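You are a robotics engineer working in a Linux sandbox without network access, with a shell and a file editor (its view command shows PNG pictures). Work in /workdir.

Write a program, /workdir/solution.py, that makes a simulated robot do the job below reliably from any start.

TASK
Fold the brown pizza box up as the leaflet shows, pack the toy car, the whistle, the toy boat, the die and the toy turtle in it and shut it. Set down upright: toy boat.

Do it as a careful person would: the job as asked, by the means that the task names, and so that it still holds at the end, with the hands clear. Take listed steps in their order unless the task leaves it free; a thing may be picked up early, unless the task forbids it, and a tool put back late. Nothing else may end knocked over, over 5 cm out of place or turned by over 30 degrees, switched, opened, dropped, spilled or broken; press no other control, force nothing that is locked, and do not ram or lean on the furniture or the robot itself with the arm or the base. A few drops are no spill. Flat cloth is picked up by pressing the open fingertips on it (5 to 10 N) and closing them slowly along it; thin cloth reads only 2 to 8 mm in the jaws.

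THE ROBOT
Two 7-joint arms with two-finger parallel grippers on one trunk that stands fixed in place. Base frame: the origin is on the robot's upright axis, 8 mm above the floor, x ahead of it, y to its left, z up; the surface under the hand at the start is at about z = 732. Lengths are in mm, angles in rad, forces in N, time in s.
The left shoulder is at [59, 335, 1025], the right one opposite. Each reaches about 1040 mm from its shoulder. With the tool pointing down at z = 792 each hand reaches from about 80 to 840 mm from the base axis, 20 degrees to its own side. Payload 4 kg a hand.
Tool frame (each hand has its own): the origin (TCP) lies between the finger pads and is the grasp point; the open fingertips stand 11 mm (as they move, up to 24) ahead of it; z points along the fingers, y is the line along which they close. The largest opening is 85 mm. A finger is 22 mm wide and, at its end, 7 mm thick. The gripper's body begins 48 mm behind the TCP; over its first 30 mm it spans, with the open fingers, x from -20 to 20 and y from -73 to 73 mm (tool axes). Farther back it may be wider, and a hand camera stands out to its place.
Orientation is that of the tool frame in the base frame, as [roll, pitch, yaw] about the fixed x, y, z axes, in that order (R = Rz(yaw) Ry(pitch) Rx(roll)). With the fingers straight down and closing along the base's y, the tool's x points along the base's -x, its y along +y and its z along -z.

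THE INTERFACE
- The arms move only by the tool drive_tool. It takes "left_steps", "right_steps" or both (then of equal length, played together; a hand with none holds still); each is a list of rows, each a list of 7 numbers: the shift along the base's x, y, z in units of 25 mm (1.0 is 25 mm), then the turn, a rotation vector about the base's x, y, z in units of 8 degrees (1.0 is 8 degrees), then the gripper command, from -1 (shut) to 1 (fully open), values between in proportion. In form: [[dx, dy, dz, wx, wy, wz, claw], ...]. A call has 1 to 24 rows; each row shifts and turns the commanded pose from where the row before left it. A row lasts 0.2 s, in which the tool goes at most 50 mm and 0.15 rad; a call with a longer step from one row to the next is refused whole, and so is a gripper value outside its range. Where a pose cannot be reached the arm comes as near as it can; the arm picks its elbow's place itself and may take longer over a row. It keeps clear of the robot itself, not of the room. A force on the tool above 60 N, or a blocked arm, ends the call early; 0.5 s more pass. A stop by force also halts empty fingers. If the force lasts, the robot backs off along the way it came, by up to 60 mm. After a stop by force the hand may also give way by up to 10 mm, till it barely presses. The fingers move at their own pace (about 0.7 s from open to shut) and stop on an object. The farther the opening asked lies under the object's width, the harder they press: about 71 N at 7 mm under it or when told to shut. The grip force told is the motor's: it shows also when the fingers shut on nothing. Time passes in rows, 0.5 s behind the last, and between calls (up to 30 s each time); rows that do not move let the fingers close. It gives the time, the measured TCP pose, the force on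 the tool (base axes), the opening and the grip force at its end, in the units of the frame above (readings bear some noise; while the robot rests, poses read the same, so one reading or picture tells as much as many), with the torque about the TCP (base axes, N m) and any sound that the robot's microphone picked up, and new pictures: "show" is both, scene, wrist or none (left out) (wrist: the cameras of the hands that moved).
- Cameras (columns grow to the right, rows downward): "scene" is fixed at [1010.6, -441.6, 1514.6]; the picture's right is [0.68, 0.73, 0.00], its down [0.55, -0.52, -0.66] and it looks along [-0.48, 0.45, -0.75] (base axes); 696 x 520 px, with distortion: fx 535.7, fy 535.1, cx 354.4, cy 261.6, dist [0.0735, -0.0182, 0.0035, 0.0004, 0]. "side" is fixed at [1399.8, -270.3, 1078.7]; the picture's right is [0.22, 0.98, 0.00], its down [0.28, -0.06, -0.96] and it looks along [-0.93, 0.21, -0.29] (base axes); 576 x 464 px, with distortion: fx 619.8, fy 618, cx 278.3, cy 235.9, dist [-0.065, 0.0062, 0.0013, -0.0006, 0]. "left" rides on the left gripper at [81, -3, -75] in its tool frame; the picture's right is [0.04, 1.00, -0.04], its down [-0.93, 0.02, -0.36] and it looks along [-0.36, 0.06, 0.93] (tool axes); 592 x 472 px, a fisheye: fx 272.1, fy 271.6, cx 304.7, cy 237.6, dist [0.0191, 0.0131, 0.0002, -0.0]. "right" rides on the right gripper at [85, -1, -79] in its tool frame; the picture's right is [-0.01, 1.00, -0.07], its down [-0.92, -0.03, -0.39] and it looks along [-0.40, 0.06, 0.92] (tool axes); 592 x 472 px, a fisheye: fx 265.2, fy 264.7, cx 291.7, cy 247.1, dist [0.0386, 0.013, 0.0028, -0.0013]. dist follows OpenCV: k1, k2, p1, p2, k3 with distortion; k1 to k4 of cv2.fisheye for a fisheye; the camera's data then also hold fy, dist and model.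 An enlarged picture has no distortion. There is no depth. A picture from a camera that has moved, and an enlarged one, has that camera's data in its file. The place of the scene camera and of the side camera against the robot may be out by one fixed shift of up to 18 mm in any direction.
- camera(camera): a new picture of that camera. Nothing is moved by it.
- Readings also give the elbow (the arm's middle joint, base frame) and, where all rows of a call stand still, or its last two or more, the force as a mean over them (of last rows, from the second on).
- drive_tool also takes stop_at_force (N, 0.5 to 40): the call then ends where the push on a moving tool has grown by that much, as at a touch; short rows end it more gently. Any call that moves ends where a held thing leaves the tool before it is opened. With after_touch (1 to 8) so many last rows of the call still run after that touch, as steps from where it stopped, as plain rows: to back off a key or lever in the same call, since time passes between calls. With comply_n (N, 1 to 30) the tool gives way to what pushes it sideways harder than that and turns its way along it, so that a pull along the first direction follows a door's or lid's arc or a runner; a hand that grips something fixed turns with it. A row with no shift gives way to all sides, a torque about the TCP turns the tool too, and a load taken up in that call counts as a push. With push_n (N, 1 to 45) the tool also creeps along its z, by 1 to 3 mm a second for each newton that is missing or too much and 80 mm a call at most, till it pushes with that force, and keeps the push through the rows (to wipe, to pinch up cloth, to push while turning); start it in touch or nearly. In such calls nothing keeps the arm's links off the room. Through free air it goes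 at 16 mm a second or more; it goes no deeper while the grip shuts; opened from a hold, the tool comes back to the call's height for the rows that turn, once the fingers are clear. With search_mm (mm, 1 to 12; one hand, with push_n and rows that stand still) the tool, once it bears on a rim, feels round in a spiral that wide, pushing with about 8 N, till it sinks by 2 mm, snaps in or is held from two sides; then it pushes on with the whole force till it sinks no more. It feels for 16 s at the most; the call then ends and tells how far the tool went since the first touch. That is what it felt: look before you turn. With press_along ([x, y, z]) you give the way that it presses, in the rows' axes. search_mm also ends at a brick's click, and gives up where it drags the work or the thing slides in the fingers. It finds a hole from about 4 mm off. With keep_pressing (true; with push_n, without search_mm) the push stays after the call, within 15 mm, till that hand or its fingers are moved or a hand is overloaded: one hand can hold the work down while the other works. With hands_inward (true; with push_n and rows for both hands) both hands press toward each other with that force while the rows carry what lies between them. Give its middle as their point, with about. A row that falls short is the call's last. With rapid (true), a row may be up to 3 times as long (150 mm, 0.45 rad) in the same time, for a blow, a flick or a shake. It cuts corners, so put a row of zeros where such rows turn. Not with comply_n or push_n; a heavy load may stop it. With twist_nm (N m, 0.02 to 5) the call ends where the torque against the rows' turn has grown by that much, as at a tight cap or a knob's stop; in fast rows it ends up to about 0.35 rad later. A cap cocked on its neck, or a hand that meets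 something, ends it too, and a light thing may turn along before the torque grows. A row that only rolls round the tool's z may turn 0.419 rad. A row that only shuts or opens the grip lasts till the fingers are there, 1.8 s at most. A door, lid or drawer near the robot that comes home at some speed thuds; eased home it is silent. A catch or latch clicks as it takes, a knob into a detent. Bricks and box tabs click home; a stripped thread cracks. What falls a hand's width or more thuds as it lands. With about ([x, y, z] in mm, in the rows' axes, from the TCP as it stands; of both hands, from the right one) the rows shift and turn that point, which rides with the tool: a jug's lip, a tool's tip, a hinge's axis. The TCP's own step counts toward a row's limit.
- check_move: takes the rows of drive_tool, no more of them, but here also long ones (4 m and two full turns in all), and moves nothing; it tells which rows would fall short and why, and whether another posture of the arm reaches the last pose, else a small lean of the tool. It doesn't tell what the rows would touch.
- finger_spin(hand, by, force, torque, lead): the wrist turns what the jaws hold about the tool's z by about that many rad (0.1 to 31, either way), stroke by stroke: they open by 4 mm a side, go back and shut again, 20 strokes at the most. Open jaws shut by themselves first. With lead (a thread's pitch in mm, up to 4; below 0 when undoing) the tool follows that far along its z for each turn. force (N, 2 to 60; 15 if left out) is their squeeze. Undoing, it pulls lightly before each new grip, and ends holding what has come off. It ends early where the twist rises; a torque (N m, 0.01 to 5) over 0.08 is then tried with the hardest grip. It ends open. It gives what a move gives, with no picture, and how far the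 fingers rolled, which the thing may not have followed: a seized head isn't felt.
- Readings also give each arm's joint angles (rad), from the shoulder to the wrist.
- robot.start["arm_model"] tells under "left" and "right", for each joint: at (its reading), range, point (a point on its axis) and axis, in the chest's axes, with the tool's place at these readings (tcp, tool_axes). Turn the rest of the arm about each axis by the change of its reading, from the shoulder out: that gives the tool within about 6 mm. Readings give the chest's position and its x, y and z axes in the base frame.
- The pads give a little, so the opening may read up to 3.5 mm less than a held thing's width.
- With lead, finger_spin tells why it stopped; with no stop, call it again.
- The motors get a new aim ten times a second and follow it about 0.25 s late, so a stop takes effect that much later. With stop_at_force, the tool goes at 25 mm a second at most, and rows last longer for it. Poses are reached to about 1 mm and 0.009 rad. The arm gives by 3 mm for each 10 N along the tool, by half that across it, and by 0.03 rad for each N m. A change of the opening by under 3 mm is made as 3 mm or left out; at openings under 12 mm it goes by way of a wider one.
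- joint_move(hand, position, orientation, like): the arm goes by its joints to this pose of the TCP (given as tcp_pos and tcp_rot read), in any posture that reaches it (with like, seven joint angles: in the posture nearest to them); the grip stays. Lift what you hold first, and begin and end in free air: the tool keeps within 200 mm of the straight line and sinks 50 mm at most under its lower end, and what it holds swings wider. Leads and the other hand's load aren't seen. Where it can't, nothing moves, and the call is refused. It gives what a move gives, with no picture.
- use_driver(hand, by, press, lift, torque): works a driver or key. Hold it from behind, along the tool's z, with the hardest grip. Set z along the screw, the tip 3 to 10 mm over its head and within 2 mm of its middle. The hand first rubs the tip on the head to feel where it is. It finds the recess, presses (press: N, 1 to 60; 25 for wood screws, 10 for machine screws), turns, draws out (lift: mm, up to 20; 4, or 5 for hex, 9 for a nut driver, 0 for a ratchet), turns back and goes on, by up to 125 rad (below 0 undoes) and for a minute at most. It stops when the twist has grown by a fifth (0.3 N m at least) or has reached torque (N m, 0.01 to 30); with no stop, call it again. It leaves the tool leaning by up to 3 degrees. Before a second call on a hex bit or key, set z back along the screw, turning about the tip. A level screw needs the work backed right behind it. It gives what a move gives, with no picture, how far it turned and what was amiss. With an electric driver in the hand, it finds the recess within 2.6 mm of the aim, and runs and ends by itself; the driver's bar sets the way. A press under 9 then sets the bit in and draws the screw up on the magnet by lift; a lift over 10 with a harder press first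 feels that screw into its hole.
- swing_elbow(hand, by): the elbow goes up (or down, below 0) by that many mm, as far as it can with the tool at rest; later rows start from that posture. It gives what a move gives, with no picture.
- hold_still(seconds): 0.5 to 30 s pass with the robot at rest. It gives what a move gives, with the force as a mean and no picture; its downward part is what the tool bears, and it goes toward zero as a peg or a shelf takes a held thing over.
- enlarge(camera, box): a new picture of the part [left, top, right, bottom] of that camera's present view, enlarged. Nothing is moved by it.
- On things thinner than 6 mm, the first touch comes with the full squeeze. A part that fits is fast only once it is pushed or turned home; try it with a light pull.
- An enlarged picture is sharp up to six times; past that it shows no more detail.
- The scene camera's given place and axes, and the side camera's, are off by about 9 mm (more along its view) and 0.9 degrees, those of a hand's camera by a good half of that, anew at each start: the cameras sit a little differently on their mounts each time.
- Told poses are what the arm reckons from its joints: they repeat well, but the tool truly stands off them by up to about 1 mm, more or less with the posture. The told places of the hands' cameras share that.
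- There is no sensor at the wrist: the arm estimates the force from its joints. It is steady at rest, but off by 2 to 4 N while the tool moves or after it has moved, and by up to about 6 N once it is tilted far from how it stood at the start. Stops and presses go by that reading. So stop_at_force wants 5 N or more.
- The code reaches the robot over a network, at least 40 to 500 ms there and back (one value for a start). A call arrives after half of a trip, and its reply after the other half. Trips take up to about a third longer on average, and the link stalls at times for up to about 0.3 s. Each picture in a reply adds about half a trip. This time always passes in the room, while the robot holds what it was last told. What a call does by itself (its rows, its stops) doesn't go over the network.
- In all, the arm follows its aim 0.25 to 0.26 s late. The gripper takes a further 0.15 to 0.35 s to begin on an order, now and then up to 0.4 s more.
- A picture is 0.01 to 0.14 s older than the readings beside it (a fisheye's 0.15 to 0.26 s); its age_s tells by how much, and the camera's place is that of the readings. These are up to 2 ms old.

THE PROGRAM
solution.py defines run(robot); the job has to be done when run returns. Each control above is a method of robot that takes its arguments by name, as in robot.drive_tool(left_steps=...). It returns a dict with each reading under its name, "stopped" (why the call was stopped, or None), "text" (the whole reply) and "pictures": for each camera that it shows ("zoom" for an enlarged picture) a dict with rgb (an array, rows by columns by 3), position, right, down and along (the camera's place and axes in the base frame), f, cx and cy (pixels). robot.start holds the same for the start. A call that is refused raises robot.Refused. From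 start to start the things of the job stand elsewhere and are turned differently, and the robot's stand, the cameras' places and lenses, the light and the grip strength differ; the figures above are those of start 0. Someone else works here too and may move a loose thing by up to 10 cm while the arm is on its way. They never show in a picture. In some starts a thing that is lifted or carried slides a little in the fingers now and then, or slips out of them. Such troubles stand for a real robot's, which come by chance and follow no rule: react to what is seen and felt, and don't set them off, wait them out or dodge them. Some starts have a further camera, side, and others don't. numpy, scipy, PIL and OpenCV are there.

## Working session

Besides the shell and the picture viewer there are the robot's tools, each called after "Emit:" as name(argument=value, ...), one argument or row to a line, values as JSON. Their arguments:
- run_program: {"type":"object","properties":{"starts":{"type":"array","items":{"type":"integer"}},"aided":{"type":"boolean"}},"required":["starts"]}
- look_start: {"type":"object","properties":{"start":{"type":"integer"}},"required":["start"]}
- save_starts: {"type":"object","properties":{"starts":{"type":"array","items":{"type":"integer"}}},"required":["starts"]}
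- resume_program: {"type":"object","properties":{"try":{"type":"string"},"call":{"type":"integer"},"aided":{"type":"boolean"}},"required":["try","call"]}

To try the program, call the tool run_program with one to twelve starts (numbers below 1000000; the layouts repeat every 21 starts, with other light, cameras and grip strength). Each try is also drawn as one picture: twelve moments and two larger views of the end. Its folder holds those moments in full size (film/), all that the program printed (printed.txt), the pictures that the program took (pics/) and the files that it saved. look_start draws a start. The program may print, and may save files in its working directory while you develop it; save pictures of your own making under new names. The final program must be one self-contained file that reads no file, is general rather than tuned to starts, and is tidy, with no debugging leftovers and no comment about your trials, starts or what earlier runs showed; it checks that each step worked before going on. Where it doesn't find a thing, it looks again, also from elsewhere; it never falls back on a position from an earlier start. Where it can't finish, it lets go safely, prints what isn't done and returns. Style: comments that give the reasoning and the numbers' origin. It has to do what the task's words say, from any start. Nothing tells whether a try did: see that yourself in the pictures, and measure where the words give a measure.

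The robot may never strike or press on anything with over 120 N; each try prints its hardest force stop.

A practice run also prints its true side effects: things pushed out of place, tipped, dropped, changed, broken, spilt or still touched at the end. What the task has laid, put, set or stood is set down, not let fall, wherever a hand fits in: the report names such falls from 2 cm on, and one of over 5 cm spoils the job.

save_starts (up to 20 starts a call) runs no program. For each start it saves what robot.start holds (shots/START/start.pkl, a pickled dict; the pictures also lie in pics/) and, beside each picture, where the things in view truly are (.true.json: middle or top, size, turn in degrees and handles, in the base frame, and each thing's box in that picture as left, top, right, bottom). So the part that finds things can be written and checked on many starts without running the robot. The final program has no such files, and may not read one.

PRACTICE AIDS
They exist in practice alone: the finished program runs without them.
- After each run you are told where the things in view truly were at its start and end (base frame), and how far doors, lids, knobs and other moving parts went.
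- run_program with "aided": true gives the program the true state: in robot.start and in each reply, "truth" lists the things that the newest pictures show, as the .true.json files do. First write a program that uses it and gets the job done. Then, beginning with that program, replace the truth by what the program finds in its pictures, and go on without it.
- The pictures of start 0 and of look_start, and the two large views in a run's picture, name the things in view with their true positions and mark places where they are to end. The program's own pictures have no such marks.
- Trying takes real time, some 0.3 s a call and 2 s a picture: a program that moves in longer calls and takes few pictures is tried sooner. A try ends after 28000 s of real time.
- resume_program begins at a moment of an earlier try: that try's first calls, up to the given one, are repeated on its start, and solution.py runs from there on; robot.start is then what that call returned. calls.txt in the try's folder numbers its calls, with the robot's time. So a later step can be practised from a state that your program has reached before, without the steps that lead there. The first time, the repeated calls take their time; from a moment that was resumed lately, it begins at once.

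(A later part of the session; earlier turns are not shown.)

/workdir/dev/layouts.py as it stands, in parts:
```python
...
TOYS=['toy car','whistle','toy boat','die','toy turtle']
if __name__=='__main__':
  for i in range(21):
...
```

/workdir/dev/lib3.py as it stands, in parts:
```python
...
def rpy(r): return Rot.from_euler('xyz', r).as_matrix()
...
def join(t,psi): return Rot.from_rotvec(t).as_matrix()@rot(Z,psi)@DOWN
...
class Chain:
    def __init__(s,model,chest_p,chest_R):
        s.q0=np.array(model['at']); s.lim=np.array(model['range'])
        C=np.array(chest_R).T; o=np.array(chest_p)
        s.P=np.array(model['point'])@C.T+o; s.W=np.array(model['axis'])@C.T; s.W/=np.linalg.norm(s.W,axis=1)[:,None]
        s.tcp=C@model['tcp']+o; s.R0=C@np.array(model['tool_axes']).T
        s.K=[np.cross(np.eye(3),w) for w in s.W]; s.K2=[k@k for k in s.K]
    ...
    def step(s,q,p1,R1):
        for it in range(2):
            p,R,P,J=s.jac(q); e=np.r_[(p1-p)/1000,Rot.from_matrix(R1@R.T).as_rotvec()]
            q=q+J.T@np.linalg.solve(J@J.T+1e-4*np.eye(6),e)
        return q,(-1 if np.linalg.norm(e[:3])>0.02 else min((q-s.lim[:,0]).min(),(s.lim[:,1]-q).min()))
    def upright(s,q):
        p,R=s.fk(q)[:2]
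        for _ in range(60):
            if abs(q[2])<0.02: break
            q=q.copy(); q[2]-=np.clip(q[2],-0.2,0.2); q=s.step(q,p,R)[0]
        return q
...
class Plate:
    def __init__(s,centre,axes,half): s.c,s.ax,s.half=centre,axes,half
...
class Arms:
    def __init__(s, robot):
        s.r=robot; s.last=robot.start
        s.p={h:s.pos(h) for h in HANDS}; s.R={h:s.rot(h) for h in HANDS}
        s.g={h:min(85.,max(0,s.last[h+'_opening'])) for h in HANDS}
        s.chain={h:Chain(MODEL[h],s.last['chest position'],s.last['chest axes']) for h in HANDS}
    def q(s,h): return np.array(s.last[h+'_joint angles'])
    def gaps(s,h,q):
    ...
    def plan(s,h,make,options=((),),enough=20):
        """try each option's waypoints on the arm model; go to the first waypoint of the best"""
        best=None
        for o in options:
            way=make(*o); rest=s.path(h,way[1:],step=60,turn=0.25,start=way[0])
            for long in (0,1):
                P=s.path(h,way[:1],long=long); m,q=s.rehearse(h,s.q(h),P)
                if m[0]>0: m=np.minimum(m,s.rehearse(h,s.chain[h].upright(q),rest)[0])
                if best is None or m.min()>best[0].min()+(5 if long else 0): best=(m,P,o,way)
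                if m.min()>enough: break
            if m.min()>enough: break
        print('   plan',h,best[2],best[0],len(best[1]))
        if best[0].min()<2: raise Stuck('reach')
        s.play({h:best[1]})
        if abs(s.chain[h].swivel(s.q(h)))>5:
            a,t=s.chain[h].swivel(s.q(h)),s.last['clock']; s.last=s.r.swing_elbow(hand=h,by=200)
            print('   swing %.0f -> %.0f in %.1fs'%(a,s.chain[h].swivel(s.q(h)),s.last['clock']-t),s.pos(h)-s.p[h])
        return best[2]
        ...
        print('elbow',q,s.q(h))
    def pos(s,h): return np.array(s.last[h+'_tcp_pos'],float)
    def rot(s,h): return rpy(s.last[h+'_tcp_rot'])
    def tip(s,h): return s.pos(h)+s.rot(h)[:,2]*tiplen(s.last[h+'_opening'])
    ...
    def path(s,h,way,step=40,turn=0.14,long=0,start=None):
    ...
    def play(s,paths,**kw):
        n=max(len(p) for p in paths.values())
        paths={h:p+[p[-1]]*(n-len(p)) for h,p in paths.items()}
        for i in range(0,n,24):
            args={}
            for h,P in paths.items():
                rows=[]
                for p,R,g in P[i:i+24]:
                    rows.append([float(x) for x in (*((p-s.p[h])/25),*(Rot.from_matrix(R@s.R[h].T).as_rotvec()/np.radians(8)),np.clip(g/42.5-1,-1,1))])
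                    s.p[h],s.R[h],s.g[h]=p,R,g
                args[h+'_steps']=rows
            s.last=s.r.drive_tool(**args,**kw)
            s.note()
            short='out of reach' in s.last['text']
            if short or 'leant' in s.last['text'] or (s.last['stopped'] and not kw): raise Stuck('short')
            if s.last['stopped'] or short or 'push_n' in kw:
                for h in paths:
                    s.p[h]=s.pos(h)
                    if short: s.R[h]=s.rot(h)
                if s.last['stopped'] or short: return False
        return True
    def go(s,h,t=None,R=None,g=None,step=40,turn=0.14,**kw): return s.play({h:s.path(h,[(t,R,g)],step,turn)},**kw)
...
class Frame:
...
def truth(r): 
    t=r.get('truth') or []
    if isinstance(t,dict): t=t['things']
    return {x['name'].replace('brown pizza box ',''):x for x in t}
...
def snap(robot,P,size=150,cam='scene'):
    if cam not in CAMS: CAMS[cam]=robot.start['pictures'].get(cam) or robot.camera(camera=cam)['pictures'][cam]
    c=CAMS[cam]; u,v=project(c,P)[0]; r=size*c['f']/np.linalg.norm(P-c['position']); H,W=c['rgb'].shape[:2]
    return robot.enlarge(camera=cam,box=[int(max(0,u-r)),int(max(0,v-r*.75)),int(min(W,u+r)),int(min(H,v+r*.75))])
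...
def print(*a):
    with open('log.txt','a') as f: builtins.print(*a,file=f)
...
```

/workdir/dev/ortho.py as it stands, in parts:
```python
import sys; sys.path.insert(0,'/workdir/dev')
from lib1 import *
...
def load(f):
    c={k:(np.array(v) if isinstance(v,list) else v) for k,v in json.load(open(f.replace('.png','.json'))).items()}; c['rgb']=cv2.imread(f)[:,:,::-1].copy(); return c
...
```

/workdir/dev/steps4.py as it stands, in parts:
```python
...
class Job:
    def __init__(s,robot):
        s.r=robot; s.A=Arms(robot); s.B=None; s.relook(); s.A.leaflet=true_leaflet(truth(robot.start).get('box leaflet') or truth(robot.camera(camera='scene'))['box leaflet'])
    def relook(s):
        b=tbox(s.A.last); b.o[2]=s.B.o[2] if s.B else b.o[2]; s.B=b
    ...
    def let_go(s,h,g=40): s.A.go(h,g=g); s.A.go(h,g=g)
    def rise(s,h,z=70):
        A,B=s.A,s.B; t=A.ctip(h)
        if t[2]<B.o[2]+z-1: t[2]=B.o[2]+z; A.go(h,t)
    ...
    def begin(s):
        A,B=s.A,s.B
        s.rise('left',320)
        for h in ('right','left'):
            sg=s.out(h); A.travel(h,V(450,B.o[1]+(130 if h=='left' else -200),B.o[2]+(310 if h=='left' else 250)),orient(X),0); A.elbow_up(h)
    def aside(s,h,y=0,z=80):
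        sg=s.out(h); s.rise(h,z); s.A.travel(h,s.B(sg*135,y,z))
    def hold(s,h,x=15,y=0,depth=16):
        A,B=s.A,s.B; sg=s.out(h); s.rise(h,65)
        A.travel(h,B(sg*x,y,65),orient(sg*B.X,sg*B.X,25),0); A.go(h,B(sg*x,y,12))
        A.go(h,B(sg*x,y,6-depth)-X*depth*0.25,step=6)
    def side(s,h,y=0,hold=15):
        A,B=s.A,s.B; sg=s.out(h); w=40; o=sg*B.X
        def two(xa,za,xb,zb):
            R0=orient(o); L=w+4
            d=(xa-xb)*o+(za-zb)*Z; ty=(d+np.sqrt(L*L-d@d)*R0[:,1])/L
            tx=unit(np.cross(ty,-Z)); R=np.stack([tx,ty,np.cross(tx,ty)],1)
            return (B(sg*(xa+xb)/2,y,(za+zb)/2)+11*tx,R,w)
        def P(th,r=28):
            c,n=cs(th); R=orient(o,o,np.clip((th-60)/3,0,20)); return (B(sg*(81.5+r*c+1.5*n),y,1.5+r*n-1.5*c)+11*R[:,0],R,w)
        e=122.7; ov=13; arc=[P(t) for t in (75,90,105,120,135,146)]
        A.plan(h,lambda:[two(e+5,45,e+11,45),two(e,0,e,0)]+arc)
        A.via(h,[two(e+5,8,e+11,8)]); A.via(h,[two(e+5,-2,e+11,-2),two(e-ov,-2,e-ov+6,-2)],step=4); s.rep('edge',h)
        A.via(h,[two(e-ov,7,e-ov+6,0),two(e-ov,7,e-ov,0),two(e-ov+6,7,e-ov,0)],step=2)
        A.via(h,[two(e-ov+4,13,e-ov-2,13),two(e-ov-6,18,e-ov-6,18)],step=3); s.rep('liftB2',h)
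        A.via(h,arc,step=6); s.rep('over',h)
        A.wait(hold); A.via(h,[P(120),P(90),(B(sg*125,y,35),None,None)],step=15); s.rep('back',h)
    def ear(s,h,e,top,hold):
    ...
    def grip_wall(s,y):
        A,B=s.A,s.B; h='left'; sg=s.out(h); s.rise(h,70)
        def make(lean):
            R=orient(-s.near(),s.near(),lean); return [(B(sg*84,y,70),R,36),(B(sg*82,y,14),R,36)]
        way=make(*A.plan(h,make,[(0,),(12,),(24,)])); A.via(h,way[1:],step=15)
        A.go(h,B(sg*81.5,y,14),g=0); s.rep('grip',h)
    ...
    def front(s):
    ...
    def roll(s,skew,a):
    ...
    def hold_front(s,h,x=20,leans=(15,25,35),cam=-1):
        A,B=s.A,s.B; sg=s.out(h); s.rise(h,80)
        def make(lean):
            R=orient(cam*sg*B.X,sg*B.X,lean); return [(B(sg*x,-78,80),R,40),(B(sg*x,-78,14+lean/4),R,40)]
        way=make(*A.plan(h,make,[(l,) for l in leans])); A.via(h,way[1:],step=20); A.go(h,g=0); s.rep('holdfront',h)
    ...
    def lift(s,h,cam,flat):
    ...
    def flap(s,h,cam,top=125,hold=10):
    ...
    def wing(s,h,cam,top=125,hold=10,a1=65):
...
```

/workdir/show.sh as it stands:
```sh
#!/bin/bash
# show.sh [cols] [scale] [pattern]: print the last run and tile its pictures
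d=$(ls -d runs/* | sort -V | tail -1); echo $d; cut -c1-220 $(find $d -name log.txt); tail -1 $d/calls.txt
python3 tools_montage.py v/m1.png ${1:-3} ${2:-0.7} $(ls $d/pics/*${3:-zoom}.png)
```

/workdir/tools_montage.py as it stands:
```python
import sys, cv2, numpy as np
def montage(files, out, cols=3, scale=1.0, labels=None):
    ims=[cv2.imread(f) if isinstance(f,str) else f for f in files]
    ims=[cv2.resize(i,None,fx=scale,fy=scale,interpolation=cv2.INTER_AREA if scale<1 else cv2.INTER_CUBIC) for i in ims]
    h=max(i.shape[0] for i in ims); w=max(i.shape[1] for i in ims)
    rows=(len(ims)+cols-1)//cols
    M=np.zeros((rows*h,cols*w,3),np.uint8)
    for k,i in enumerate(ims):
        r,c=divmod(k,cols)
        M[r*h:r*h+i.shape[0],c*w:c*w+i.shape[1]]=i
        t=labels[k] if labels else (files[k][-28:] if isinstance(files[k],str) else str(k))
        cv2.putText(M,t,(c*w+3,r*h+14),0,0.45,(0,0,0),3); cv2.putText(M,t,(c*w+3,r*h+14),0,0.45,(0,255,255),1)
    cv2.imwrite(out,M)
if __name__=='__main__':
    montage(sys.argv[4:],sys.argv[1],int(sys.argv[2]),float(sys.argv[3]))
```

View /workdir/v/m1.png

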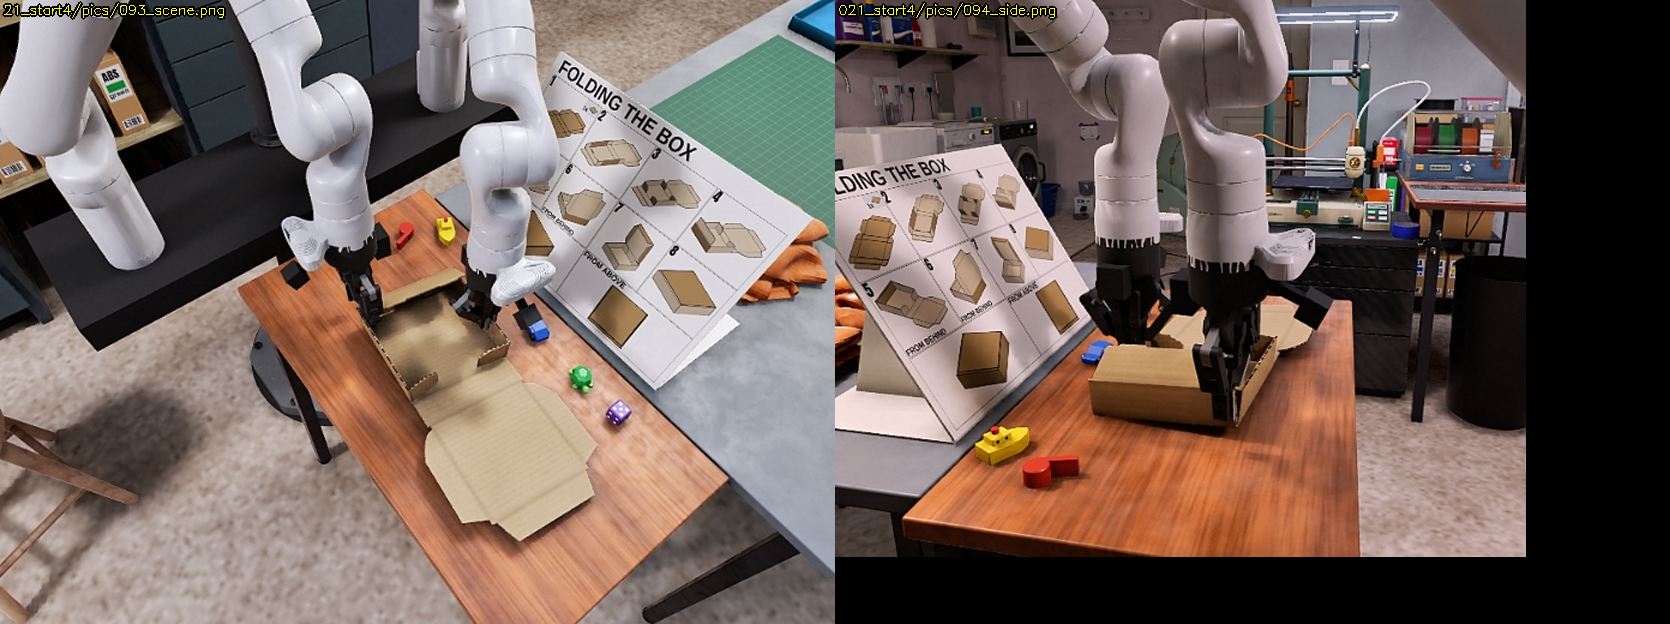

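```bash
cd /workdir && sed -i 's/^d=\$(ls/rm -f v\/m1.png; d=$(ls/' show.sh && sed -i 's/^python3 tools_montage.py \(.*\)$/python3 tools_montage.py \1 2>\/dev\/null/' show.sh && python3 - <<'E'
t=open('dev/steps4.py').read()
t=t.replace("def __init__(s,robot):","def __init__(s,robot,leaf=None):").replace("truth(robot.start).get('box leaflet') or truth(robot.camera(camera='scene'))['box leaflet']","leaf or truth(robot.start)['box leaflet']")
t+="LEAF4=dict(centre=[565,253,870],yaw=-1)\n"
open('dev/steps4.py','w').write(t)
E
cat dev/lib3.py dev/steps4.py - > solution.py <<'E'
def run(robot):
    J=Job(robot,LEAF4); A=J.A; A.g['left']=0; J.B=Frame((498,-71,737),-97)
    J.roll(0,0); J.aside('right',-40,110)
    J.let_go('left'); J.rise('left',80); J.relook(); J.hold_front('left'); J.relook()
    J.lift('right',-1,True); J.snap((0,60,120),240); J.flap('right',-1)
    J.lift('right',-1,False); J.wing('right',-1)
    A.go('right',J.B(170,-40,170))
    J.let_go('left'); J.rise('left',90); A.go('left',J.B(-150,-20,150)); J.relook()
    J.hold_front('right'); J.relook()
    J.lift('left',-1,False); J.wing('left',-1); J.snap((0,60,120),240)
E
```

```text
(no output)
```

Emit:
resume_program(
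  try="020_start4",
  call=66,
  aided=true,
)

```text
start 4: the program crashed; ended at 187 s after 14 calls; force stops 0; side effects: toy box inner is still touched; toy box left side is still touched; picture: runs/023_start4/film.png
truly, at the start (base frame, mm): brown pizza box middle [497.0, -71.0, 739.0], turned -97.0 degrees; toy car middle [589.0, 90.0, 748.0], turned 165.0 degrees; brown pizza box inside top [499.0, -72.0, 740.0], turned -97.0 degrees; whistle middle [313.0, 39.0, 746.0], turned -73.0 degrees; toy boat middle [353.0, 104.0, 752.0], turned -30.0 degrees; die middle [763.0, 38.0, 749.0], turned 178.0 degrees; toy turtle middle [698.0, 61.0, 747.0], turned -39.0 degrees; box leaflet middle [565.0, 253.0, 870.0], turned -1.0 degrees; folded orange t-shirt middle [442.0, 486.0, 768.0], turned 90.0 degrees; brown pizza box right front ear middle [382.0, -160.0, 739.0], turned to -0.0 degrees (shut 90.0, open 0.0); brown pizza box right side middle [485.0, -173.0, 739.0], turned to 0.0 degrees (shut 90.0, open 0.0); folded orange t-shirt middle [432.0, 482.0, 747.0], turned 88.0 degrees; brown pizza box front wall middle [396.0, -59.0, 739.0], turned to -0.0 degrees (shut 90.0, open 0.0); orange t-shirt middle [699.0, 497.0, 759.0], its own corners (two of the hem, then the upper outer ends) [[749.0, 520.0, 740.0], [695.0, 491.0, 739.0], [667.0, 560.0, 738.0], [741.0, 382.0, 739.0]], the middle of its top edge [653.0, 463.0, 739.0], 22% lying open; brown pizza box wall top middle [372.0, -57.0, 739.0], turned to 0.0 degrees (shut 90.0, open 0.0); brown pizza box inner wall middle [349.0, -54.0, 739.0], turned to 0.0 degrees (shut 90.0, open 0.0)
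truly, at the end (base frame, mm): brown pizza box middle [497.0, -72.0, 739.0], turned -97.0 degrees; toy car middle [589.0, 90.0, 748.0], turned 165.0 degrees; brown pizza box inside top [498.0, -72.0, 740.0], turned -97.0 degrees; whistle middle [313.0, 39.0, 746.0], turned -73.0 degrees; toy boat middle [353.0, 104.0, 752.0], turned -30.0 degrees; die middle [763.0, 38.0, 749.0], turned 178.0 degrees; toy turtle middle [698.0, 61.0, 747.0], turned -39.0 degrees; brown pizza box left side middle [507.0, 9.0, 759.0], turned to 89.7 degrees (shut 90.0, open 0.0); brown pizza box inner wall middle [401.0, -59.0, 775.0], turned to 92.2 degrees (shut 90.0, open 0.0); brown pizza box right front ear middle [412.0, -117.0, 760.0], turned to 89.9 degrees (shut 90.0, open 0.0); brown pizza box left back ear middle [579.0, -23.0, 759.0], turned to 96.3 degrees (shut 90.0, open 0.0); brown pizza box wall top middle [382.0, -57.0, 767.0], turned to 35.6 degrees (shut 90.0, open 0.0); brown pizza box front wall middle [399.0, -59.0, 751.0], turned to 37.3 degrees (shut 90.0, open 0.0); brown pizza box right side middle [486.0, -153.0, 759.0], turned to 89.1 degrees (shut 90.0, open 0.0); brown pizza box left front ear middle [426.0, -6.0, 759.0], turned to 89.5 degrees (shut 90.0, open 0.0); brown pizza box back wall middle [598.0, -85.0, 739.0], turned to -0.0 degrees (shut 90.0, open 0.0)
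truly, parts that move: brown pizza box right front ear turns from 90 (shut) to 0 (open) degrees: -0 at the start, -0 to 96.7 on the way, 89.9 at the end; brown pizza box right side turns from 90 (shut) to 0 (open) degrees: 0 at the start, 0 to 89.1 on the way, 89.1 at the end; brown pizza box front wall turns from 90 (shut) to 0 (open) degrees: -0 at the start, -0 to 91.8 on the way, 37.3 at the end; brown pizza box wall top turns from 90 (shut) to 0 (open) degrees: 0 at the start, 0 to 58.1 on the way, 35.6 at the end; brown pizza box inner wall turns from 90 (shut) to 0 (open) degrees: 0 at the start, 0 to 125.6 on the way, 92.2 at the end; brown pizza box left side turns from 90 (shut) to 0 (open) degrees: 91.2 at the start, 89.4 to 91.3 on the way, 89.7 at the end; brown pizza box left back ear turns from 90 (shut) to 0 (open) degrees: 96.3 at the start, 96.3 to 96.3 on the way, 96.3 at the end; brown pizza box left front ear turns from 90 (shut) to 0 (open) degrees: 89.6 at the start, 89.5 to 115.2 on the way, 89.5 at the end
Traceback (most recent call last):
  File "solution.py", line 331, in run
    J.roll(0,0); J.aside('right',-40,110)
    ~~~~~~^^^^^
  File "solution.py", line 287, in roll
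    A.go(h,B(sg*35,-78,36),step=4); s.rep('seat'); A.go(h,B(sg*35,-78,70)); s.rep('seated')
    ~~~~^^^^^^^^^^^^^^^^^^^^^^^^^^
  File "solution.py", line 144, in go
    def go(s,h,t=None,R=None,g=None,step=40,turn=0.14,**kw): return s.play({h:s.path(h,[(t,R,g)],step,turn)},**kw)
                                                                    ~~~~~~^^^^^^^^^^^^^^^^^^^^^^^^^^^^^^^^^^^^^^^^
  File "solution.py", line 137, in play
    if short or 'leant' in s.last['text'] or (s.last['stopped'] and not kw): raise Stuck('short')
                                                                             ^^^^^^^^^^^^^^^^^^^^
<run_path>.Stuck: short
```

```bash
cd /workdir && ./show.sh 3 0.7
```

```text
runs/023_start4
upright r [ 34.4 -92.2  73.9] err [-0.6  1.8  0.5] F [1.3 0.4 1.3] g 0.0 box[498.0, -72.0, 739.0] -97.0 t0 ls=90 iw=4 lbe=96 wt=5 rfe=89 fw=88 lfe=90 rs=77
100 r [ 33.6 -49.   46.4] err [-1.4  0.1  5.1] F [-0.5 -2.3 11.2] g 0.0 box[502.0, -71.0, 739.0] -95.0 t0 ls=90 iw=64 wt=31 rfe=97 lbe=96 fw=92 rs=78 lfe=115
opened r [ 34.3 -67.3  47.6] err [-0.7  3.3  1.7] F [0.1 1.6 3.9] g 45.2 box[498.0, -72.0, 739.0] -96.0 t0 ls=89 iw=64 wt=35 rfe=96 fw=91 lbe=96 rs=79 lfe=90
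straddle r [ 34.6 -69.1  40.3] err [-0.4  1.8  1.3] F [ 0.6 -0.5  4.5] g 44.8 box[498.0, -72.0, 739.0] -97.0 t0 ls=90 wt=35 iw=66 rfe=96 fw=91 lbe=96 rs=80 lfe=90
150 r [ 34.4 -68.6  27.2] err [-0.6  2.1 10.7] F [ 3.7 -3.5 23.1] g 27.2 box[498.0, -72.0, 739.0] -97.0 t0 ls=90 wt=33 rfe=93 iw=100 fw=91 lbe=96 rs=82 lfe=97
low r [ 35.  -68.3   9. ] err [0.  1.2 1. ] F [ 0.8  1.5 -0.5] g 38.8 box[496.0, -71.0, 739.0] -97.0 t0 ls=90 rfe=89 iw=99 fw=86 wt=31 lbe=96 rs=84 lfe=90
pinch r [ 35.1 -75.6   7.5] err [ 0.1  0.9 -0.5] F [ 1.   2.6 -0.6] g 18.0 box[497.0, -72.0, 741.0] -97.0 t1 rfe=90 ls=91 iw=126 fw=90 wt=40 lbe=96 rs=86 lfe=90
pinch r [ 35.5 -77.8   7.1] err [ 0.5  0.2 -0.9] F [ 2.6 -0.6 -1.2] g 9.2 box[499.0, -71.0, 742.0] -97.0 t2 rfe=90 ls=91 iw=121 fw=91 wt=58 lbe=96 rs=87 lfe=90
   ! stopped in row 5 (right hand): the held thing left the tool; the commanded pose is now the measured one
80 187.1 s drive_toolls: cannot access 'runs/023_start4/pics/*zoom.png': No such file or directory
```

View /workdir/v/m1.png

```text
The path /workdir/v/m1.png does not exist. Please provide a valid path.
```

```bash
cd /workdir
sed -i 's/def side(s,h,y=0,hold=15):/def side(s,h,y=0,hold=15,top=146):/; s/for t in (75,90,105,120,135,146)\]/for t in np.linspace(75,top,8)]/' dev/steps4.py
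cat dev/lib3.py dev/steps4.py - > solution.py <<'E'
def run(robot):
    J=Job(robot); A=J.A; J.begin()
    J.aside('right'); J.hold('left'); J.side('right',0,10,162); J.relook()
    J.aside('left'); J.hold('right'); J.side('left',0,10,176); J.relook()
    J.hold('right',45,depth=8); J.ear('left',1,160,3); J.ear('left',-1,155,1); J.aside('right')
    J.hold('left',45,depth=8); J.relook(); J.ear('right',1,160,3); J.ear('right',-1,155,1)
    J.grip_wall(20); J.relook(); J.front(); J.aside('right',-40,110)
    J.let_go('left'); J.rise('left',80); J.relook(); J.hold_front('left'); J.relook()
    J.lift('right',-1,True); J.snap((0,60,120),240); J.flap('right',-1)
    J.lift('right',-1,False); J.wing('right',-1)
    A.go('right',J.B(170,-40,170))
    J.let_go('left'); J.rise('left',90); A.go('left',J.B(-150,-20,150)); J.relook()
    J.hold_front('right'); J.relook()
    J.lift('left',-1,False); J.wing('left',-1); J.snap((0,60,120),240)
E
```

```text
(no output)
```

Emit:
run_program(
  starts=[4],
  aided=true,
)

```text
start 4: the program crashed; ended at 7 s after 2 calls; force stops 0; side effects: none; picture: runs/024_start4/film.png
truly, at the start (base frame, mm): brown pizza box middle [497.0, -71.0, 739.0], turned -97.0 degrees; toy car middle [589.0, 90.0, 748.0], turned 165.0 degrees; brown pizza box inside top [499.0, -72.0, 740.0], turned -97.0 degrees; whistle middle [313.0, 39.0, 746.0], turned -73.0 degrees; toy boat middle [353.0, 104.0, 752.0], turned -30.0 degrees; die middle [763.0, 38.0, 749.0], turned 178.0 degrees; toy turtle middle [698.0, 61.0, 747.0], turned -39.0 degrees; box leaflet middle [565.0, 253.0, 870.0], turned -1.0 degrees; folded orange t-shirt middle [442.0, 486.0, 768.0], turned 90.0 degrees; brown pizza box right front ear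 middle [382.0, -160.0, 739.0], turned to -0.0 degrees (shut 90.0, open 0.0); brown pizza box right side middle [485.0, -173.0, 739.0], turned to 0.0 degrees (shut 90.0, open 0.0); folded orange t-shirt middle [432.0, 482.0, 747.0], turned 88.0 degrees; brown pizza box front wall middle [396.0, -59.0, 739.0], turned to -0.0 degrees (shut 90.0, open 0.0); orange t-shirt middle [699.0, 497.0, 759.0], its own corners (two of the hem, then the upper outer ends) [[749.0, 520.0, 740.0], [695.0, 491.0, 739.0], [667.0, 560.0, 738.0], [741.0, 382.0, 739.0]], the middle of its top edge [653.0, 463.0, 739.0], 22% lying open; brown pizza box wall top middle [372.0, -57.0, 739.0], turned to 0.0 degrees (shut 90.0, open 0.0); brown pizza box inner wall middle [349.0, -54.0, 739.0], turned to 0.0 degrees (shut 90.0, open 0.0)
truly, at the end (base frame, mm): brown pizza box middle [497.0, -71.0, 739.0], turned -97.0 degrees; toy car middle [589.0, 90.0, 748.0], turned 165.0 degrees; brown pizza box inside top [499.0, -72.0, 740.0], turned -97.0 degrees; whistle middle [313.0, 39.0, 746.0], turned -73.0 degrees; toy boat middle [353.0, 104.0, 752.0], turned -30.0 degrees; die middle [763.0, 38.0, 749.0], turned 178.0 degrees; toy turtle middle [698.0, 61.0, 747.0], turned -39.0 degrees; box leaflet middle [565.0, 253.0, 870.0], turned -1.0 degrees; brown pizza box right side middle [485.0, -173.0, 739.0], turned to 0.0 degrees (shut 90.0, open 0.0); brown pizza box right front ear middle [382.0, -160.0, 739.0], turned to -0.0 degrees (shut 90.0, open 0.0); brown pizza box right back ear middle [586.0, -184.0, 739.0], turned to 0.0 degrees (shut 90.0, open 0.0); brown pizza box front wall middle [396.0, -59.0, 739.0], turned to -0.0 degrees (shut 90.0, open 0.0); brown pizza box wall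 top middle [372.0, -57.0, 739.0], turned to 0.0 degrees (shut 90.0, open 0.0); brown pizza box back wall middle [599.0, -83.0, 739.0], turned to -0.0 degrees (shut 90.0, open 0.0); brown pizza box inner wall middle [349.0, -54.0, 739.0], turned to 0.0 degrees (shut 90.0, open 0.0); folded orange t-shirt middle [442.0, 486.0, 768.0], turned 90.0 degrees
truly, parts that move: brown pizza box right front ear turns from 90 (shut) to 0 (open) degrees: -0 at the start, -0 to -0 on the way, -0 at the end; brown pizza box right side turns from 90 (shut) to 0 (open) degrees: 0 at the start, 0 to 0 on the way, 0 at the end; brown pizza box front wall turns from 90 (shut) to 0 (open) degrees: -0 at the start, -0 to -0 on the way, -0 at the end; brown pizza box wall top turns from 90 (shut) to 0 (open) degrees: 0 at the start, 0 to 0 on the way, 0 at the end; brown pizza box inner wall turns from 90 (shut) to 0 (open) degrees: 0 at the start, 0 to 0 on the way, 0 at the end; brown pizza box right back ear turns from 90 (shut) to 0 (open) degrees: 0 at the start, 0 to 0 on the way, 0 at the end; brown pizza box back wall turns from 90 (shut) to 0 (open) degrees: -0 at the start, -0 to -0 on the way, -0 at the end
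Traceback (most recent call last):
  File "solution.py", line 330, in run
    J=Job(robot); A=J.A; J.begin()
                         ~~~~~~~^^
  File "solution.py", line 208, in begin
    sg=s.out(h); A.travel(h,V(450,B.o[1]+(130 if h=='left' else -200),B.o[2]+(310 if h=='left' else 250)),orient(X),0); A.elbow_up(h)
                                                                                                                        ~~~~~~~~~~^^^
  File "solution.py", line 102, in elbow_up
    q[2]*=0.7; q=C.follow(q,[(s.p[h],s.R[h],0)])[1]
                 ^^^^^^^^
AttributeError: 'Chain' object has no attribute 'follow'
```

```bash
cd /workdir && ./show.sh 3 0.7 | grep -v -e '^edge' -e '^liftB2' -e '^eartop' | sed 's/box\[[^]]*\]//'
```

```text
runs/024_start4
   plan right () [ 64.3 305.6 414.8] 24
2 6.8 s drive_toolls: cannot access 'runs/024_start4/pics/*zoom.png': No such file or directory
```

```bash
cd /workdir && sed -i 's/,orient(X),0); A.elbow_up(h)/,orient(X),0)/' dev/steps4.py && cat > dev/fake.py <<'E'
"""kinematic stand-in: python3 dev/fake.py [-v] starts...  runs solution.py without physics"""
import sys,pickle,runpy,os,traceback,copy,numpy as np
from scipy.spatial.transform import Rotation as Rot
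sys.path.insert(0,'/workdir/dev')
import lib3
class Fake:
    class Refused(Exception): pass
    def __init__(s,i):
        import json
        s.start=pickle.load(open(f'/workdir/shots/{i}/start.pkl','rb')); T={}
        for c in ('scene','side','left','right'):
            f=f'/workdir/shots/{i}/pics/000_{c}.true.json'
            if os.path.exists(f): T.update({t['name']:t for t in json.load(open(f))['things']})
        s.start['truth']=list(T.values()); s.d=dict(s.start); s.calls=0
        s.ch={h:lib3.Chain(s.start['arm_model'][h],s.d['chest position'],s.d['chest axes']) for h in lib3.HANDS}
    def reply(s,t,text=''):
        s.calls+=1; s.d.update(clock=s.d['clock']+t+0.3,text=text,stopped=None); return dict(s.d)
    def drive_tool(s,left_steps=None,right_steps=None,**kw):
        text=''
        for h,rows in (('left',left_steps),('right',right_steps)):
            if not rows: continue
            n=len(rows); assert n<=24
            p=np.array(s.d[h+'_tcp_pos']); R=lib3.rpy(s.d[h+'_tcp_rot']); q=np.array(s.d[h+'_joint angles'])
            for r in np.array(rows):
                assert np.linalg.norm(r[:3])<=2.0001 and np.linalg.norm(r[3:6])*np.radians(8)<=0.1501,r
                p=p+25*r[:3]; R=Rot.from_rotvec(r[3:6]*np.radians(8)).as_matrix()@R
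                q,m=s.ch[h].step(q,p,R)
                if m<0: text='out of reach'
            s.d.update({h+'_tcp_pos':p.tolist(),h+'_tcp_rot':Rot.from_matrix(R).as_euler('xyz').tolist(),h+'_joint angles':q.tolist(),h+'_opening':(r[6]+1)*42.5})
        return s.reply(0.2*n+0.5,text)
    def swing_elbow(s,hand,by):
        s.d[hand+'_joint angles']=s.ch[hand].upright(np.array(s.d[hand+'_joint angles'])).tolist(); return s.reply(1)
    def hold_still(s,seconds): return s.reply(seconds)
    def camera(s,camera): return s.reply(0)
    def enlarge(s,camera,box): return s.reply(0)
def one(i):
    os.makedirs(f'/tmp/fake{i}',exist_ok=True); os.chdir(f'/tmp/fake{i}'); open('log.txt','w').close(); r=Fake(i); err='ok'
    try: runpy.run_path('/workdir/solution.py')['run'](r)
    except Exception as e:
        tb=traceback.extract_tb(e.__traceback__); err=repr(e)+' '+' > '.join(f'{f.name}:{f.lineno}' for f in tb[1:])
    L=[l.strip() for l in open('log.txt') if 'plan' in l]
    return f"{i} {r.d['clock']:.0f}s {r.calls} calls {err} | {L[-1] if L and err!='ok' else ''}"+('\n'+'\n'.join(L) if '-v' in sys.argv else '')
if __name__=='__main__':
    from multiprocessing import Pool
    S=[int(a) for a in sys.argv[1:] if a[0]!='-'] or range(21)
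    with Pool(2) as p:
        for t in p.imap(one,S): print(t,flush=True)
E
cat > mk.sh <<'E'
#!/bin/bash
# mk.sh: solution.py = lib + steps + stdin (kept in dev/main.py; no stdin text -> reuse)
[ "$1" = "-" ] && cat > dev/main.py
cat dev/lib3.py dev/steps4.py dev/main.py > solution.py
E
chmod +x mk.sh; sed -n '/^def run/,$p' solution.py > /tmp/m; ./mk.sh - < /tmp/m; export OMP_NUM_THREADS=1; time python3 dev/fake.py -v 4; python3 dev/fake.py
```

```text
4 297s 138 calls Stuck('reach') run:341 > hold_front:292 > plan:92 | plan right (15,) [ -1.7  55.9 282.5] 10
plan right () [ 64.3 305.7 414.8] 24
plan left () [ 24.9 193.1  89.2] 24
plan right () [ 70.3 133.5 327.9] 5
plan left () [ 64.9  82.2 120.9] 12
plan right () [ 59.1  34.8 294.2] 14
plan left () [ 84.5 104.   33.2] 4
plan right () [ 63.6 122.4 272.9] 3
plan left () [86.9 35.8 40.9] 4
plan right () [ 60.2 100.9 299.9] 1
plan left (0,) [94.7 44.1 58.9] 3
plan left (0,) [56.8 42.2 40.5] 6
plan right () [ 55.3 111.6 333.3] 3
plan left () [ 73.6 149.9  96.8] 3
plan right (0,) [ 69.2  43.5 276.6] 3
plan right (0,) [ 28.3  41.7 261.7] 6
plan left (0,) [ 93.   70.5 103.1] 13
plan right (0, 0) [  2.5  10.2 228.6] 5
plan right () [ 59.9  41.7 310.4] 3
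plan left (15,) [ 76.   22.4 146.7] 12
plan right () [ 60.6  70.4 340.4] 25
plan right () [ 50.1  67.5 340.3] 5
plan right (15,) [ -1.7  55.9 282.5] 10
0 204s 98 calls Stuck('reach') run:337 > lift:300 > plan:92 | plan right () [ -6.8  57.9 374.3] 25
1 150s 66 calls Stuck('reach') run:335 > front:266 > plan:92 | plan right (15, 0) [ -1.2  95.6 282.3] 46
2 149s 65 calls Stuck('reach') run:335 > front:266 > plan:92 | plan right (15, 0) [ 77.   -0.9 277.4] 6
3 151s 66 calls Stuck('reach') run:335 > front:266 > plan:92 | plan right (15, 0) [ -0.3  95.6 289.4] 46
4 297s 138 calls Stuck('reach') run:341 > hold_front:292 > plan:92 | plan right (15,) [ -1.7  55.9 282.5] 10
5 236s 114 calls Stuck('short') run:337 > flap:317 > via:145 > play:137 | plan right () [ 58.1  70.5 319.3] 25
6 347s 161 calls ok | 
7 151s 66 calls Stuck('reach') run:335 > front:266 > plan:92 | plan right (0, 0) [ 82.4  -0.8 223.7] 5
8 150s 65 calls Stuck('reach') run:335 > front:266 > plan:92 | plan right (15, 0) [ 76.4  -0.7 213.6] 6
9 236s 113 calls Stuck('short') run:337 > flap:317 > via:145 > play:137 | plan right () [ 54.6  70.6 312.9] 25
10 150s 65 calls Stuck('reach') run:335 > front:266 > plan:92 | plan right (15, 0) [ -0.6  75.9 261.3] 46
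11 107s 44 calls Stuck('reach') run:333 > ear:240 > plan:92 | plan left (0,) [-1.8 82.1  9.3] 6
12 68s 28 calls Stuck('short') run:332 > side:227 > via:145 > play:137 | plan left () [ 12.8  32.6 104.2] 4
13 206s 100 calls Stuck('reach') run:337 > lift:300 > plan:92 | plan right () [ -3.8  58.  368.5] 25
14 16s 5 calls Stuck('reach') run:331 > hold:213 > travel:98 > plan:92 | plan left () [ -1.6  48.8 151. ] 9
15 235s 113 calls Stuck('short') run:337 > flap:317 > via:145 > play:137 | plan right () [ 57.6  70.5 354.6] 25
16 345s 160 calls ok | 
17 0s 0 calls KeyError('box leaflet') run:330 > __init__:188 | 
18 345s 160 calls ok | 
19 157s 70 calls Stuck('short') run:335 > front:268 > via:145 > play:137 | plan right (0, 0) [ 14.9  10.3 231.2] 5
20 151s 66 calls Stuck('reach') run:335 > front:266 > plan:92 | plan right (0, 0) [ -2.6  91.4 277.9] 48
real	0m0.894s
user	0m0.848s
sys	0m0.034s
```

Emit:
run_program(
  starts=[4],
  aided=true,
)

```text
start 4: the program crashed; ended at 27 s after 12 calls; force stops 0; side effects: toy box is still touched; toy box right side is still touched; picture: runs/025_start4/film.png
truly, at the start (base frame, mm): brown pizza box middle [497.0, -71.0, 739.0], turned -97.0 degrees; toy car middle [589.0, 90.0, 748.0], turned 165.0 degrees; brown pizza box inside top [499.0, -72.0, 740.0], turned -97.0 degrees; whistle middle [313.0, 39.0, 746.0], turned -73.0 degrees; toy boat middle [353.0, 104.0, 752.0], turned -30.0 degrees; die middle [763.0, 38.0, 749.0], turned 178.0 degrees; toy turtle middle [698.0, 61.0, 747.0], turned -39.0 degrees; box leaflet middle [565.0, 253.0, 870.0], turned -1.0 degrees; folded orange t-shirt middle [442.0, 486.0, 768.0], turned 90.0 degrees; brown pizza box right front ear middle [382.0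, -160.0, 739.0], turned to -0.0 degrees (shut 90.0, open 0.0); brown pizza box right side middle [485.0, -173.0, 739.0], turned to 0.0 degrees (shut 90.0, open 0.0); folded orange t-shirt middle [432.0, 482.0, 747.0], turned 88.0 degrees; brown pizza box front wall middle [396.0, -59.0, 739.0], turned to -0.0 degrees (shut 90.0, open 0.0); orange t-shirt middle [699.0, 497.0, 759.0], its own corners (two of the hem, then the upper outer ends) [[749.0, 520.0, 740.0], [695.0, 491.0, 739.0], [667.0, 560.0, 738.0], [741.0, 382.0, 739.0]], the middle of its top edge [653.0, 463.0, 739.0], 22% lying open; brown pizza box wall top middle [372.0, -57.0, 739.0], turned to 0.0 degrees (shut 90.0, open 0.0); brown pizza box inner wall middle [349.0, -54.0, 739.0], turned to 0.0 degrees (shut 90.0, open 0.0)
truly, at the end (base frame, mm): brown pizza box middle [498.0, -72.0, 739.0], turned -97.0 degrees; toy car middle [589.0, 90.0, 748.0], turned 165.0 degrees; brown pizza box inside top [499.0, -72.0, 740.0], turned -97.0 degrees; whistle middle [313.0, 39.0, 746.0], turned -73.0 degrees; toy boat middle [353.0, 104.0, 752.0], turned -30.0 degrees; die middle [763.0, 38.0, 749.0], turned 178.0 degrees; toy turtle middle [698.0, 61.0, 747.0], turned -39.0 degrees; brown pizza box right side middle [485.0, -173.0, 739.0], turned to -0.0 degrees (shut 90.0, open 0.0); brown pizza box left side middle [510.0, 30.0, 739.0], turned to 0.0 degrees (shut 90.0, open 0.0); brown pizza box front wall middle [396.0, -59.0, 739.0], turned to 0.0 degrees (shut 90.0, open 0.0); brown pizza box right front ear middle [382.0, -160.0, 739.0], turned to 0.0 degrees (shut 90.0, open 0.0); brown pizza box back wall middle [599.0, -84.0, 739.0], turned to 0.0 degrees (shut 90.0, open 0.0); brown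 pizza box right back ear middle [586.0, -185.0, 739.0], turned to 0.0 degrees (shut 90.0, open 0.0); brown pizza box wall top middle [372.0, -57.0, 739.0], turned to -0.0 degrees (shut 90.0, open 0.0); brown pizza box left back ear middle [610.0, 18.0, 739.0], turned to 0.0 degrees (shut 90.0, open 0.0); brown pizza box left front ear middle [406.0, 42.0, 739.0], turned to -0.0 degrees (shut 90.0, open 0.0)
truly, parts that move: brown pizza box right front ear turns from 90 (shut) to 0 (open) degrees: -0 at the start, -0 to -0 on the way, 0 at the end; brown pizza box right side turns from 90 (shut) to 0 (open) degrees: 0 at the start, 0 to 0 on the way, -0 at the end; brown pizza box front wall turns from 90 (shut) to 0 (open) degrees: -0 at the start, -0 to -0 on the way, 0 at the end; brown pizza box wall top turns from 90 (shut) to 0 (open) degrees: 0 at the start, 0 to 0 on the way, -0 at the end; brown pizza box inner wall turns from 90 (shut) to 0 (open) degrees: 0 at the start, 0 to 0 on the way, 0 at the end; brown pizza box right back ear turns from 90 (shut) to 0 (open) degrees: 0 at the start, 0 to 0 on the way, 0 at the end; brown pizza box back wall turns from 90 (shut) to 0 (open) degrees: -0 at the start, -0 to -0 on the way, 0 at the end; brown pizza box left front ear turns from 90 (shut) to 0 (open) degrees: -0 at the start, -0 to -0 on the way, -0 at the end
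Traceback (most recent call last):
  File "solution.py", line 331, in run
    J.aside('right'); J.hold('left'); J.side('right',0,10,162); J.relook()
                                      ~~~~~~^^^^^^^^^^^^^^^^^^
  File "solution.py", line 226, in side
    A.via(h,[two(e+5,8,e+11,8)]); A.via(h,[two(e+5,-2,e+11,-2),two(e-ov,-2,e-ov+6,-2)],step=4); s.rep('edge',h)
                                                                                                ~~~~~^^^^^^^^^^
  File "solution.py", line 194, in rep
    if np.linalg.norm(A.force(h)[:2])>18: s.snap(); raise Stuck('force')
                                                    ^^^^^^^^^^^^^^^^^^^^
<run_path>.Stuck: force
```

```bash
cd /workdir && ./show.sh 3 0.7 | grep -v -e '^edge' -e '^liftB2' -e '^eartop' -e '   plan' | sed 's/box\[[^]]*\]//'
```

```text
runs/025_start4
   swing 14 -> 7 in 1.2s [-0.2 -0.6 -0. ]
12 27.0 s enlarge
```

```bash
cd /workdir && sed -i 's/\[:2\])>18/[:2])>28/' dev/steps4.py && sed -i 's/swivel(s.q(h)))>5:/swivel(s.q(h)))>12:/' dev/lib3.py && cat > mk.sh <<'E'
#!/bin/bash
# mk.sh: solution.py = lib + steps + stdin (kept in dev/main.py; no stdin text -> reuse)
[ "$1" = "-" ] && cat > dev/main.py
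cat dev/lib3.py dev/steps4.py dev/main.py - > solution.py <<'F'
_run=run
def run(robot):
    import traceback
    try: _run(robot)
    except Stuck as e:
        if type(robot).__name__=='Fake': raise
        print('STUCK',e,' > '.join(f'{f.name}:{f.lineno}' for f in traceback.extract_tb(e.__traceback__)))
F
E
./mk.sh
```

```text
(no output)
```

Emit:
run_program(
  starts=[4],
  aided=true,
)

```text
start 4: the program ran to its end; ended at 138 s after 61 calls; force stops 0; side effects: toy box left side is still touched; picture: runs/026_start4/film.png
truly, at the start (base frame, mm): brown pizza box middle [497.0, -71.0, 739.0], turned -97.0 degrees; toy car middle [589.0, 90.0, 748.0], turned 165.0 degrees; brown pizza box inside top [499.0, -72.0, 740.0], turned -97.0 degrees; whistle middle [313.0, 39.0, 746.0], turned -73.0 degrees; toy boat middle [353.0, 104.0, 752.0], turned -30.0 degrees; die middle [763.0, 38.0, 749.0], turned 178.0 degrees; toy turtle middle [698.0, 61.0, 747.0], turned -39.0 degrees; box leaflet middle [565.0, 253.0, 870.0], turned -1.0 degrees; folded orange t-shirt middle [442.0, 486.0, 768.0], turned 90.0 degrees; brown pizza box right front ear middle [382.0, -160.0, 739.0], turned to -0.0 degrees (shut 90.0, open 0.0); brown pizza box right side middle [485.0, -173.0, 739.0], turned to 0.0 degrees (shut 90.0, open 0.0); folded orange t-shirt middle [432.0, 482.0, 747.0], turned 88.0 degrees; brown pizza box front wall middle [396.0, -59.0, 739.0], turned to -0.0 degrees (shut 90.0, open 0.0); orange t-shirt middle [699.0, 497.0, 759.0], its own corners (two of the hem, then the upper outer ends) [[749.0, 520.0, 740.0], [695.0, 491.0, 739.0], [667.0, 560.0, 738.0], [741.0, 382.0, 739.0]], the middle of its top edge [653.0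, 463.0, 739.0], 22% lying open; brown pizza box wall top middle [372.0, -57.0, 739.0], turned to 0.0 degrees (shut 90.0, open 0.0); brown pizza box inner wall middle [349.0, -54.0, 739.0], turned to 0.0 degrees (shut 90.0, open 0.0)
truly, at the end (base frame, mm): brown pizza box middle [507.0, -71.0, 739.0], turned -100.0 degrees; toy car middle [589.0, 90.0, 748.0], turned 165.0 degrees; brown pizza box inside top [508.0, -71.0, 740.0], turned -100.0 degrees; whistle middle [313.0, 39.0, 746.0], turned -73.0 degrees; toy boat middle [353.0, 104.0, 752.0], turned -30.0 degrees; die middle [763.0, 38.0, 749.0], turned 178.0 degrees; toy turtle middle [698.0, 61.0, 747.0], turned -39.0 degrees; brown pizza box left side middle [521.0, 9.0, 759.0], turned to 89.8 degrees (shut 90.0, open 0.0); brown pizza box right front ear middle [417.0, -116.0, 763.0], turned to 85.3 degrees (shut 90.0, open 0.0); brown pizza box left back ear middle [621.0, -6.0, 759.0], turned to -5.6 degrees (shut 90.0, open 0.0); brown pizza box left front ear middle [428.0, 43.0, 759.0], turned to -41.0 degrees (shut 90.0, open 0.0); brown pizza box back wall middle [607.0, -89.0, 739.0], turned to -0.0 degrees (shut 90.0, open 0.0); brown pizza box front wall middle [406.0, -53.0, 739.0], turned to 0.8 degrees (shut 90.0, open 0.0); brown pizza box wall top middle [382.0, -49.0, 739.0], turned to -0.0 degrees (shut 90.0, open 0.0); brown pizza box inner wall middle [359.0, -45.0, 740.0], turned to -0.0 degrees (shut 90.0, open 0.0); brown pizza box right side middle [492.0, -155.0, 759.0], turned to 80.5 degrees (shut 90.0, open 0.0)
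truly, parts that move: brown pizza box right front ear turns from 90 (shut) to 0 (open) degrees: -0 at the start, -40.8 to 157.2 on the way, 85.3 at the end; brown pizza box right side turns from 90 (shut) to 0 (open) degrees: 0 at the start, 0 to 149.5 on the way, 80.5 at the end; brown pizza box front wall turns from 90 (shut) to 0 (open) degrees: -0 at the start, -0 to 1.1 on the way, 0.8 at the end; brown pizza box wall top turns from 90 (shut) to 0 (open) degrees: 0 at the start, 0 to 0 on the way, -0 at the end; brown pizza box inner wall turns from 90 (shut) to 0 (open) degrees: 0 at the start, 0 to 0 on the way, -0 at the end; brown pizza box right back ear turns from 90 (shut) to 0 (open) degrees: 0 at the start, -40.7 to 160.4 on the way, 92.5 at the end; brown pizza box back wall turns from 90 (shut) to 0 (open) degrees: -0 at the start, -0 to -0 on the way, -0 at the end; brown pizza box left front ear turns from 90 (shut) to 0 (open) degrees: -0 at the start, -72.7 to -0 on the way, -41 at the end
```

```bash
cd /workdir && ./show.sh 3 0.7 | grep -v -e '^edge' -e '^liftB2' -e '^eartop' -e '   plan' | sed 's/box\[[^]]*\]//'
```

```text
runs/026_start4
   swing 14 -> 6 in 1.3s [ 0.  -0.3 -0.2]
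over r [69.7  1.2 15.8] err [4.1 1.2 8. ] F [ 9.3 -2.3 16.2] g 41.6  -97.0 t0 rs=142 rbe=-14 rfe=-14
back r [125.5  -0.3  35. ] err [ 0.5 -0.3 -0. ] F [ 2.2  1.  -0.2] g 39.6  -97.0 t0 rs=88 rfe=-18 rbe=-18
   swing -13 -> -5 in 1.3s [ 0.6 -0.4  0.6]
over l [-68.4   2.9  14.2] err [-4.4  2.9 13. ] F [-10.1  -6.   18.6] g 41.6  -97.0 t0 ls=146 rs=88 lbe=-23 lfe=-23 rbe=-18 rfe=-18
back l [-124.1    0.6   35.1] err [0.9 0.6 0.1] F [-0.  -1.5  0. ] g 39.6  -97.0 t0 rs=88 ls=94 lbe=-41 lfe=-41 rbe=-18 rfe=-18
earback l [-72.1 110.4  73.1] err [ 0.2  0.3 -0.1] F [-0.9 -1.5 -2.6] g 0.0  -100.0 t0 rs=88 lbe=-6 rfe=-18 rbe=-18 fw=1 ls=95
earback l [ -71.  -109.6   73.4] err [1.3 0.4 0.2] F [-0.6 -1.2 -0.2] g 0.0  -100.0 t0 rs=88 lfe=-41 rfe=-18 rbe=-18 fw=1 ls=90
earback r [ 72.8 110.2  72.8] err [ 0.5  0.1 -0.3] F [-0.4  1.7 -0.3] g 0.0  -100.0 t0 ls=90 rbe=92 lfe=-41 fw=1 lbe=-6 rs=80
earback r [  73.4 -109.9   73.2] err [ 1.1  0.2 -0. ] F [1.1 2.7 1.1] g 0.0  -100.0 t0 ls=90 rfe=85 lfe=-41 fw=1 lbe=-6 rs=80
grip l [-79.5  21.4  13.7] err [ 2.   1.4 -0.3] F [ 0.2 -0.5 -0.6] g 2.8  -100.0 t0 ls=90 rfe=85 lbe=-6 lfe=-41 fw=1 rs=80
STUCK reach run:346 > run:335 > front:266 > plan:92
61 138.2 s drive_toolls: cannot access 'runs/026_start4/pics/*zoom.png': No such file or directory
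```

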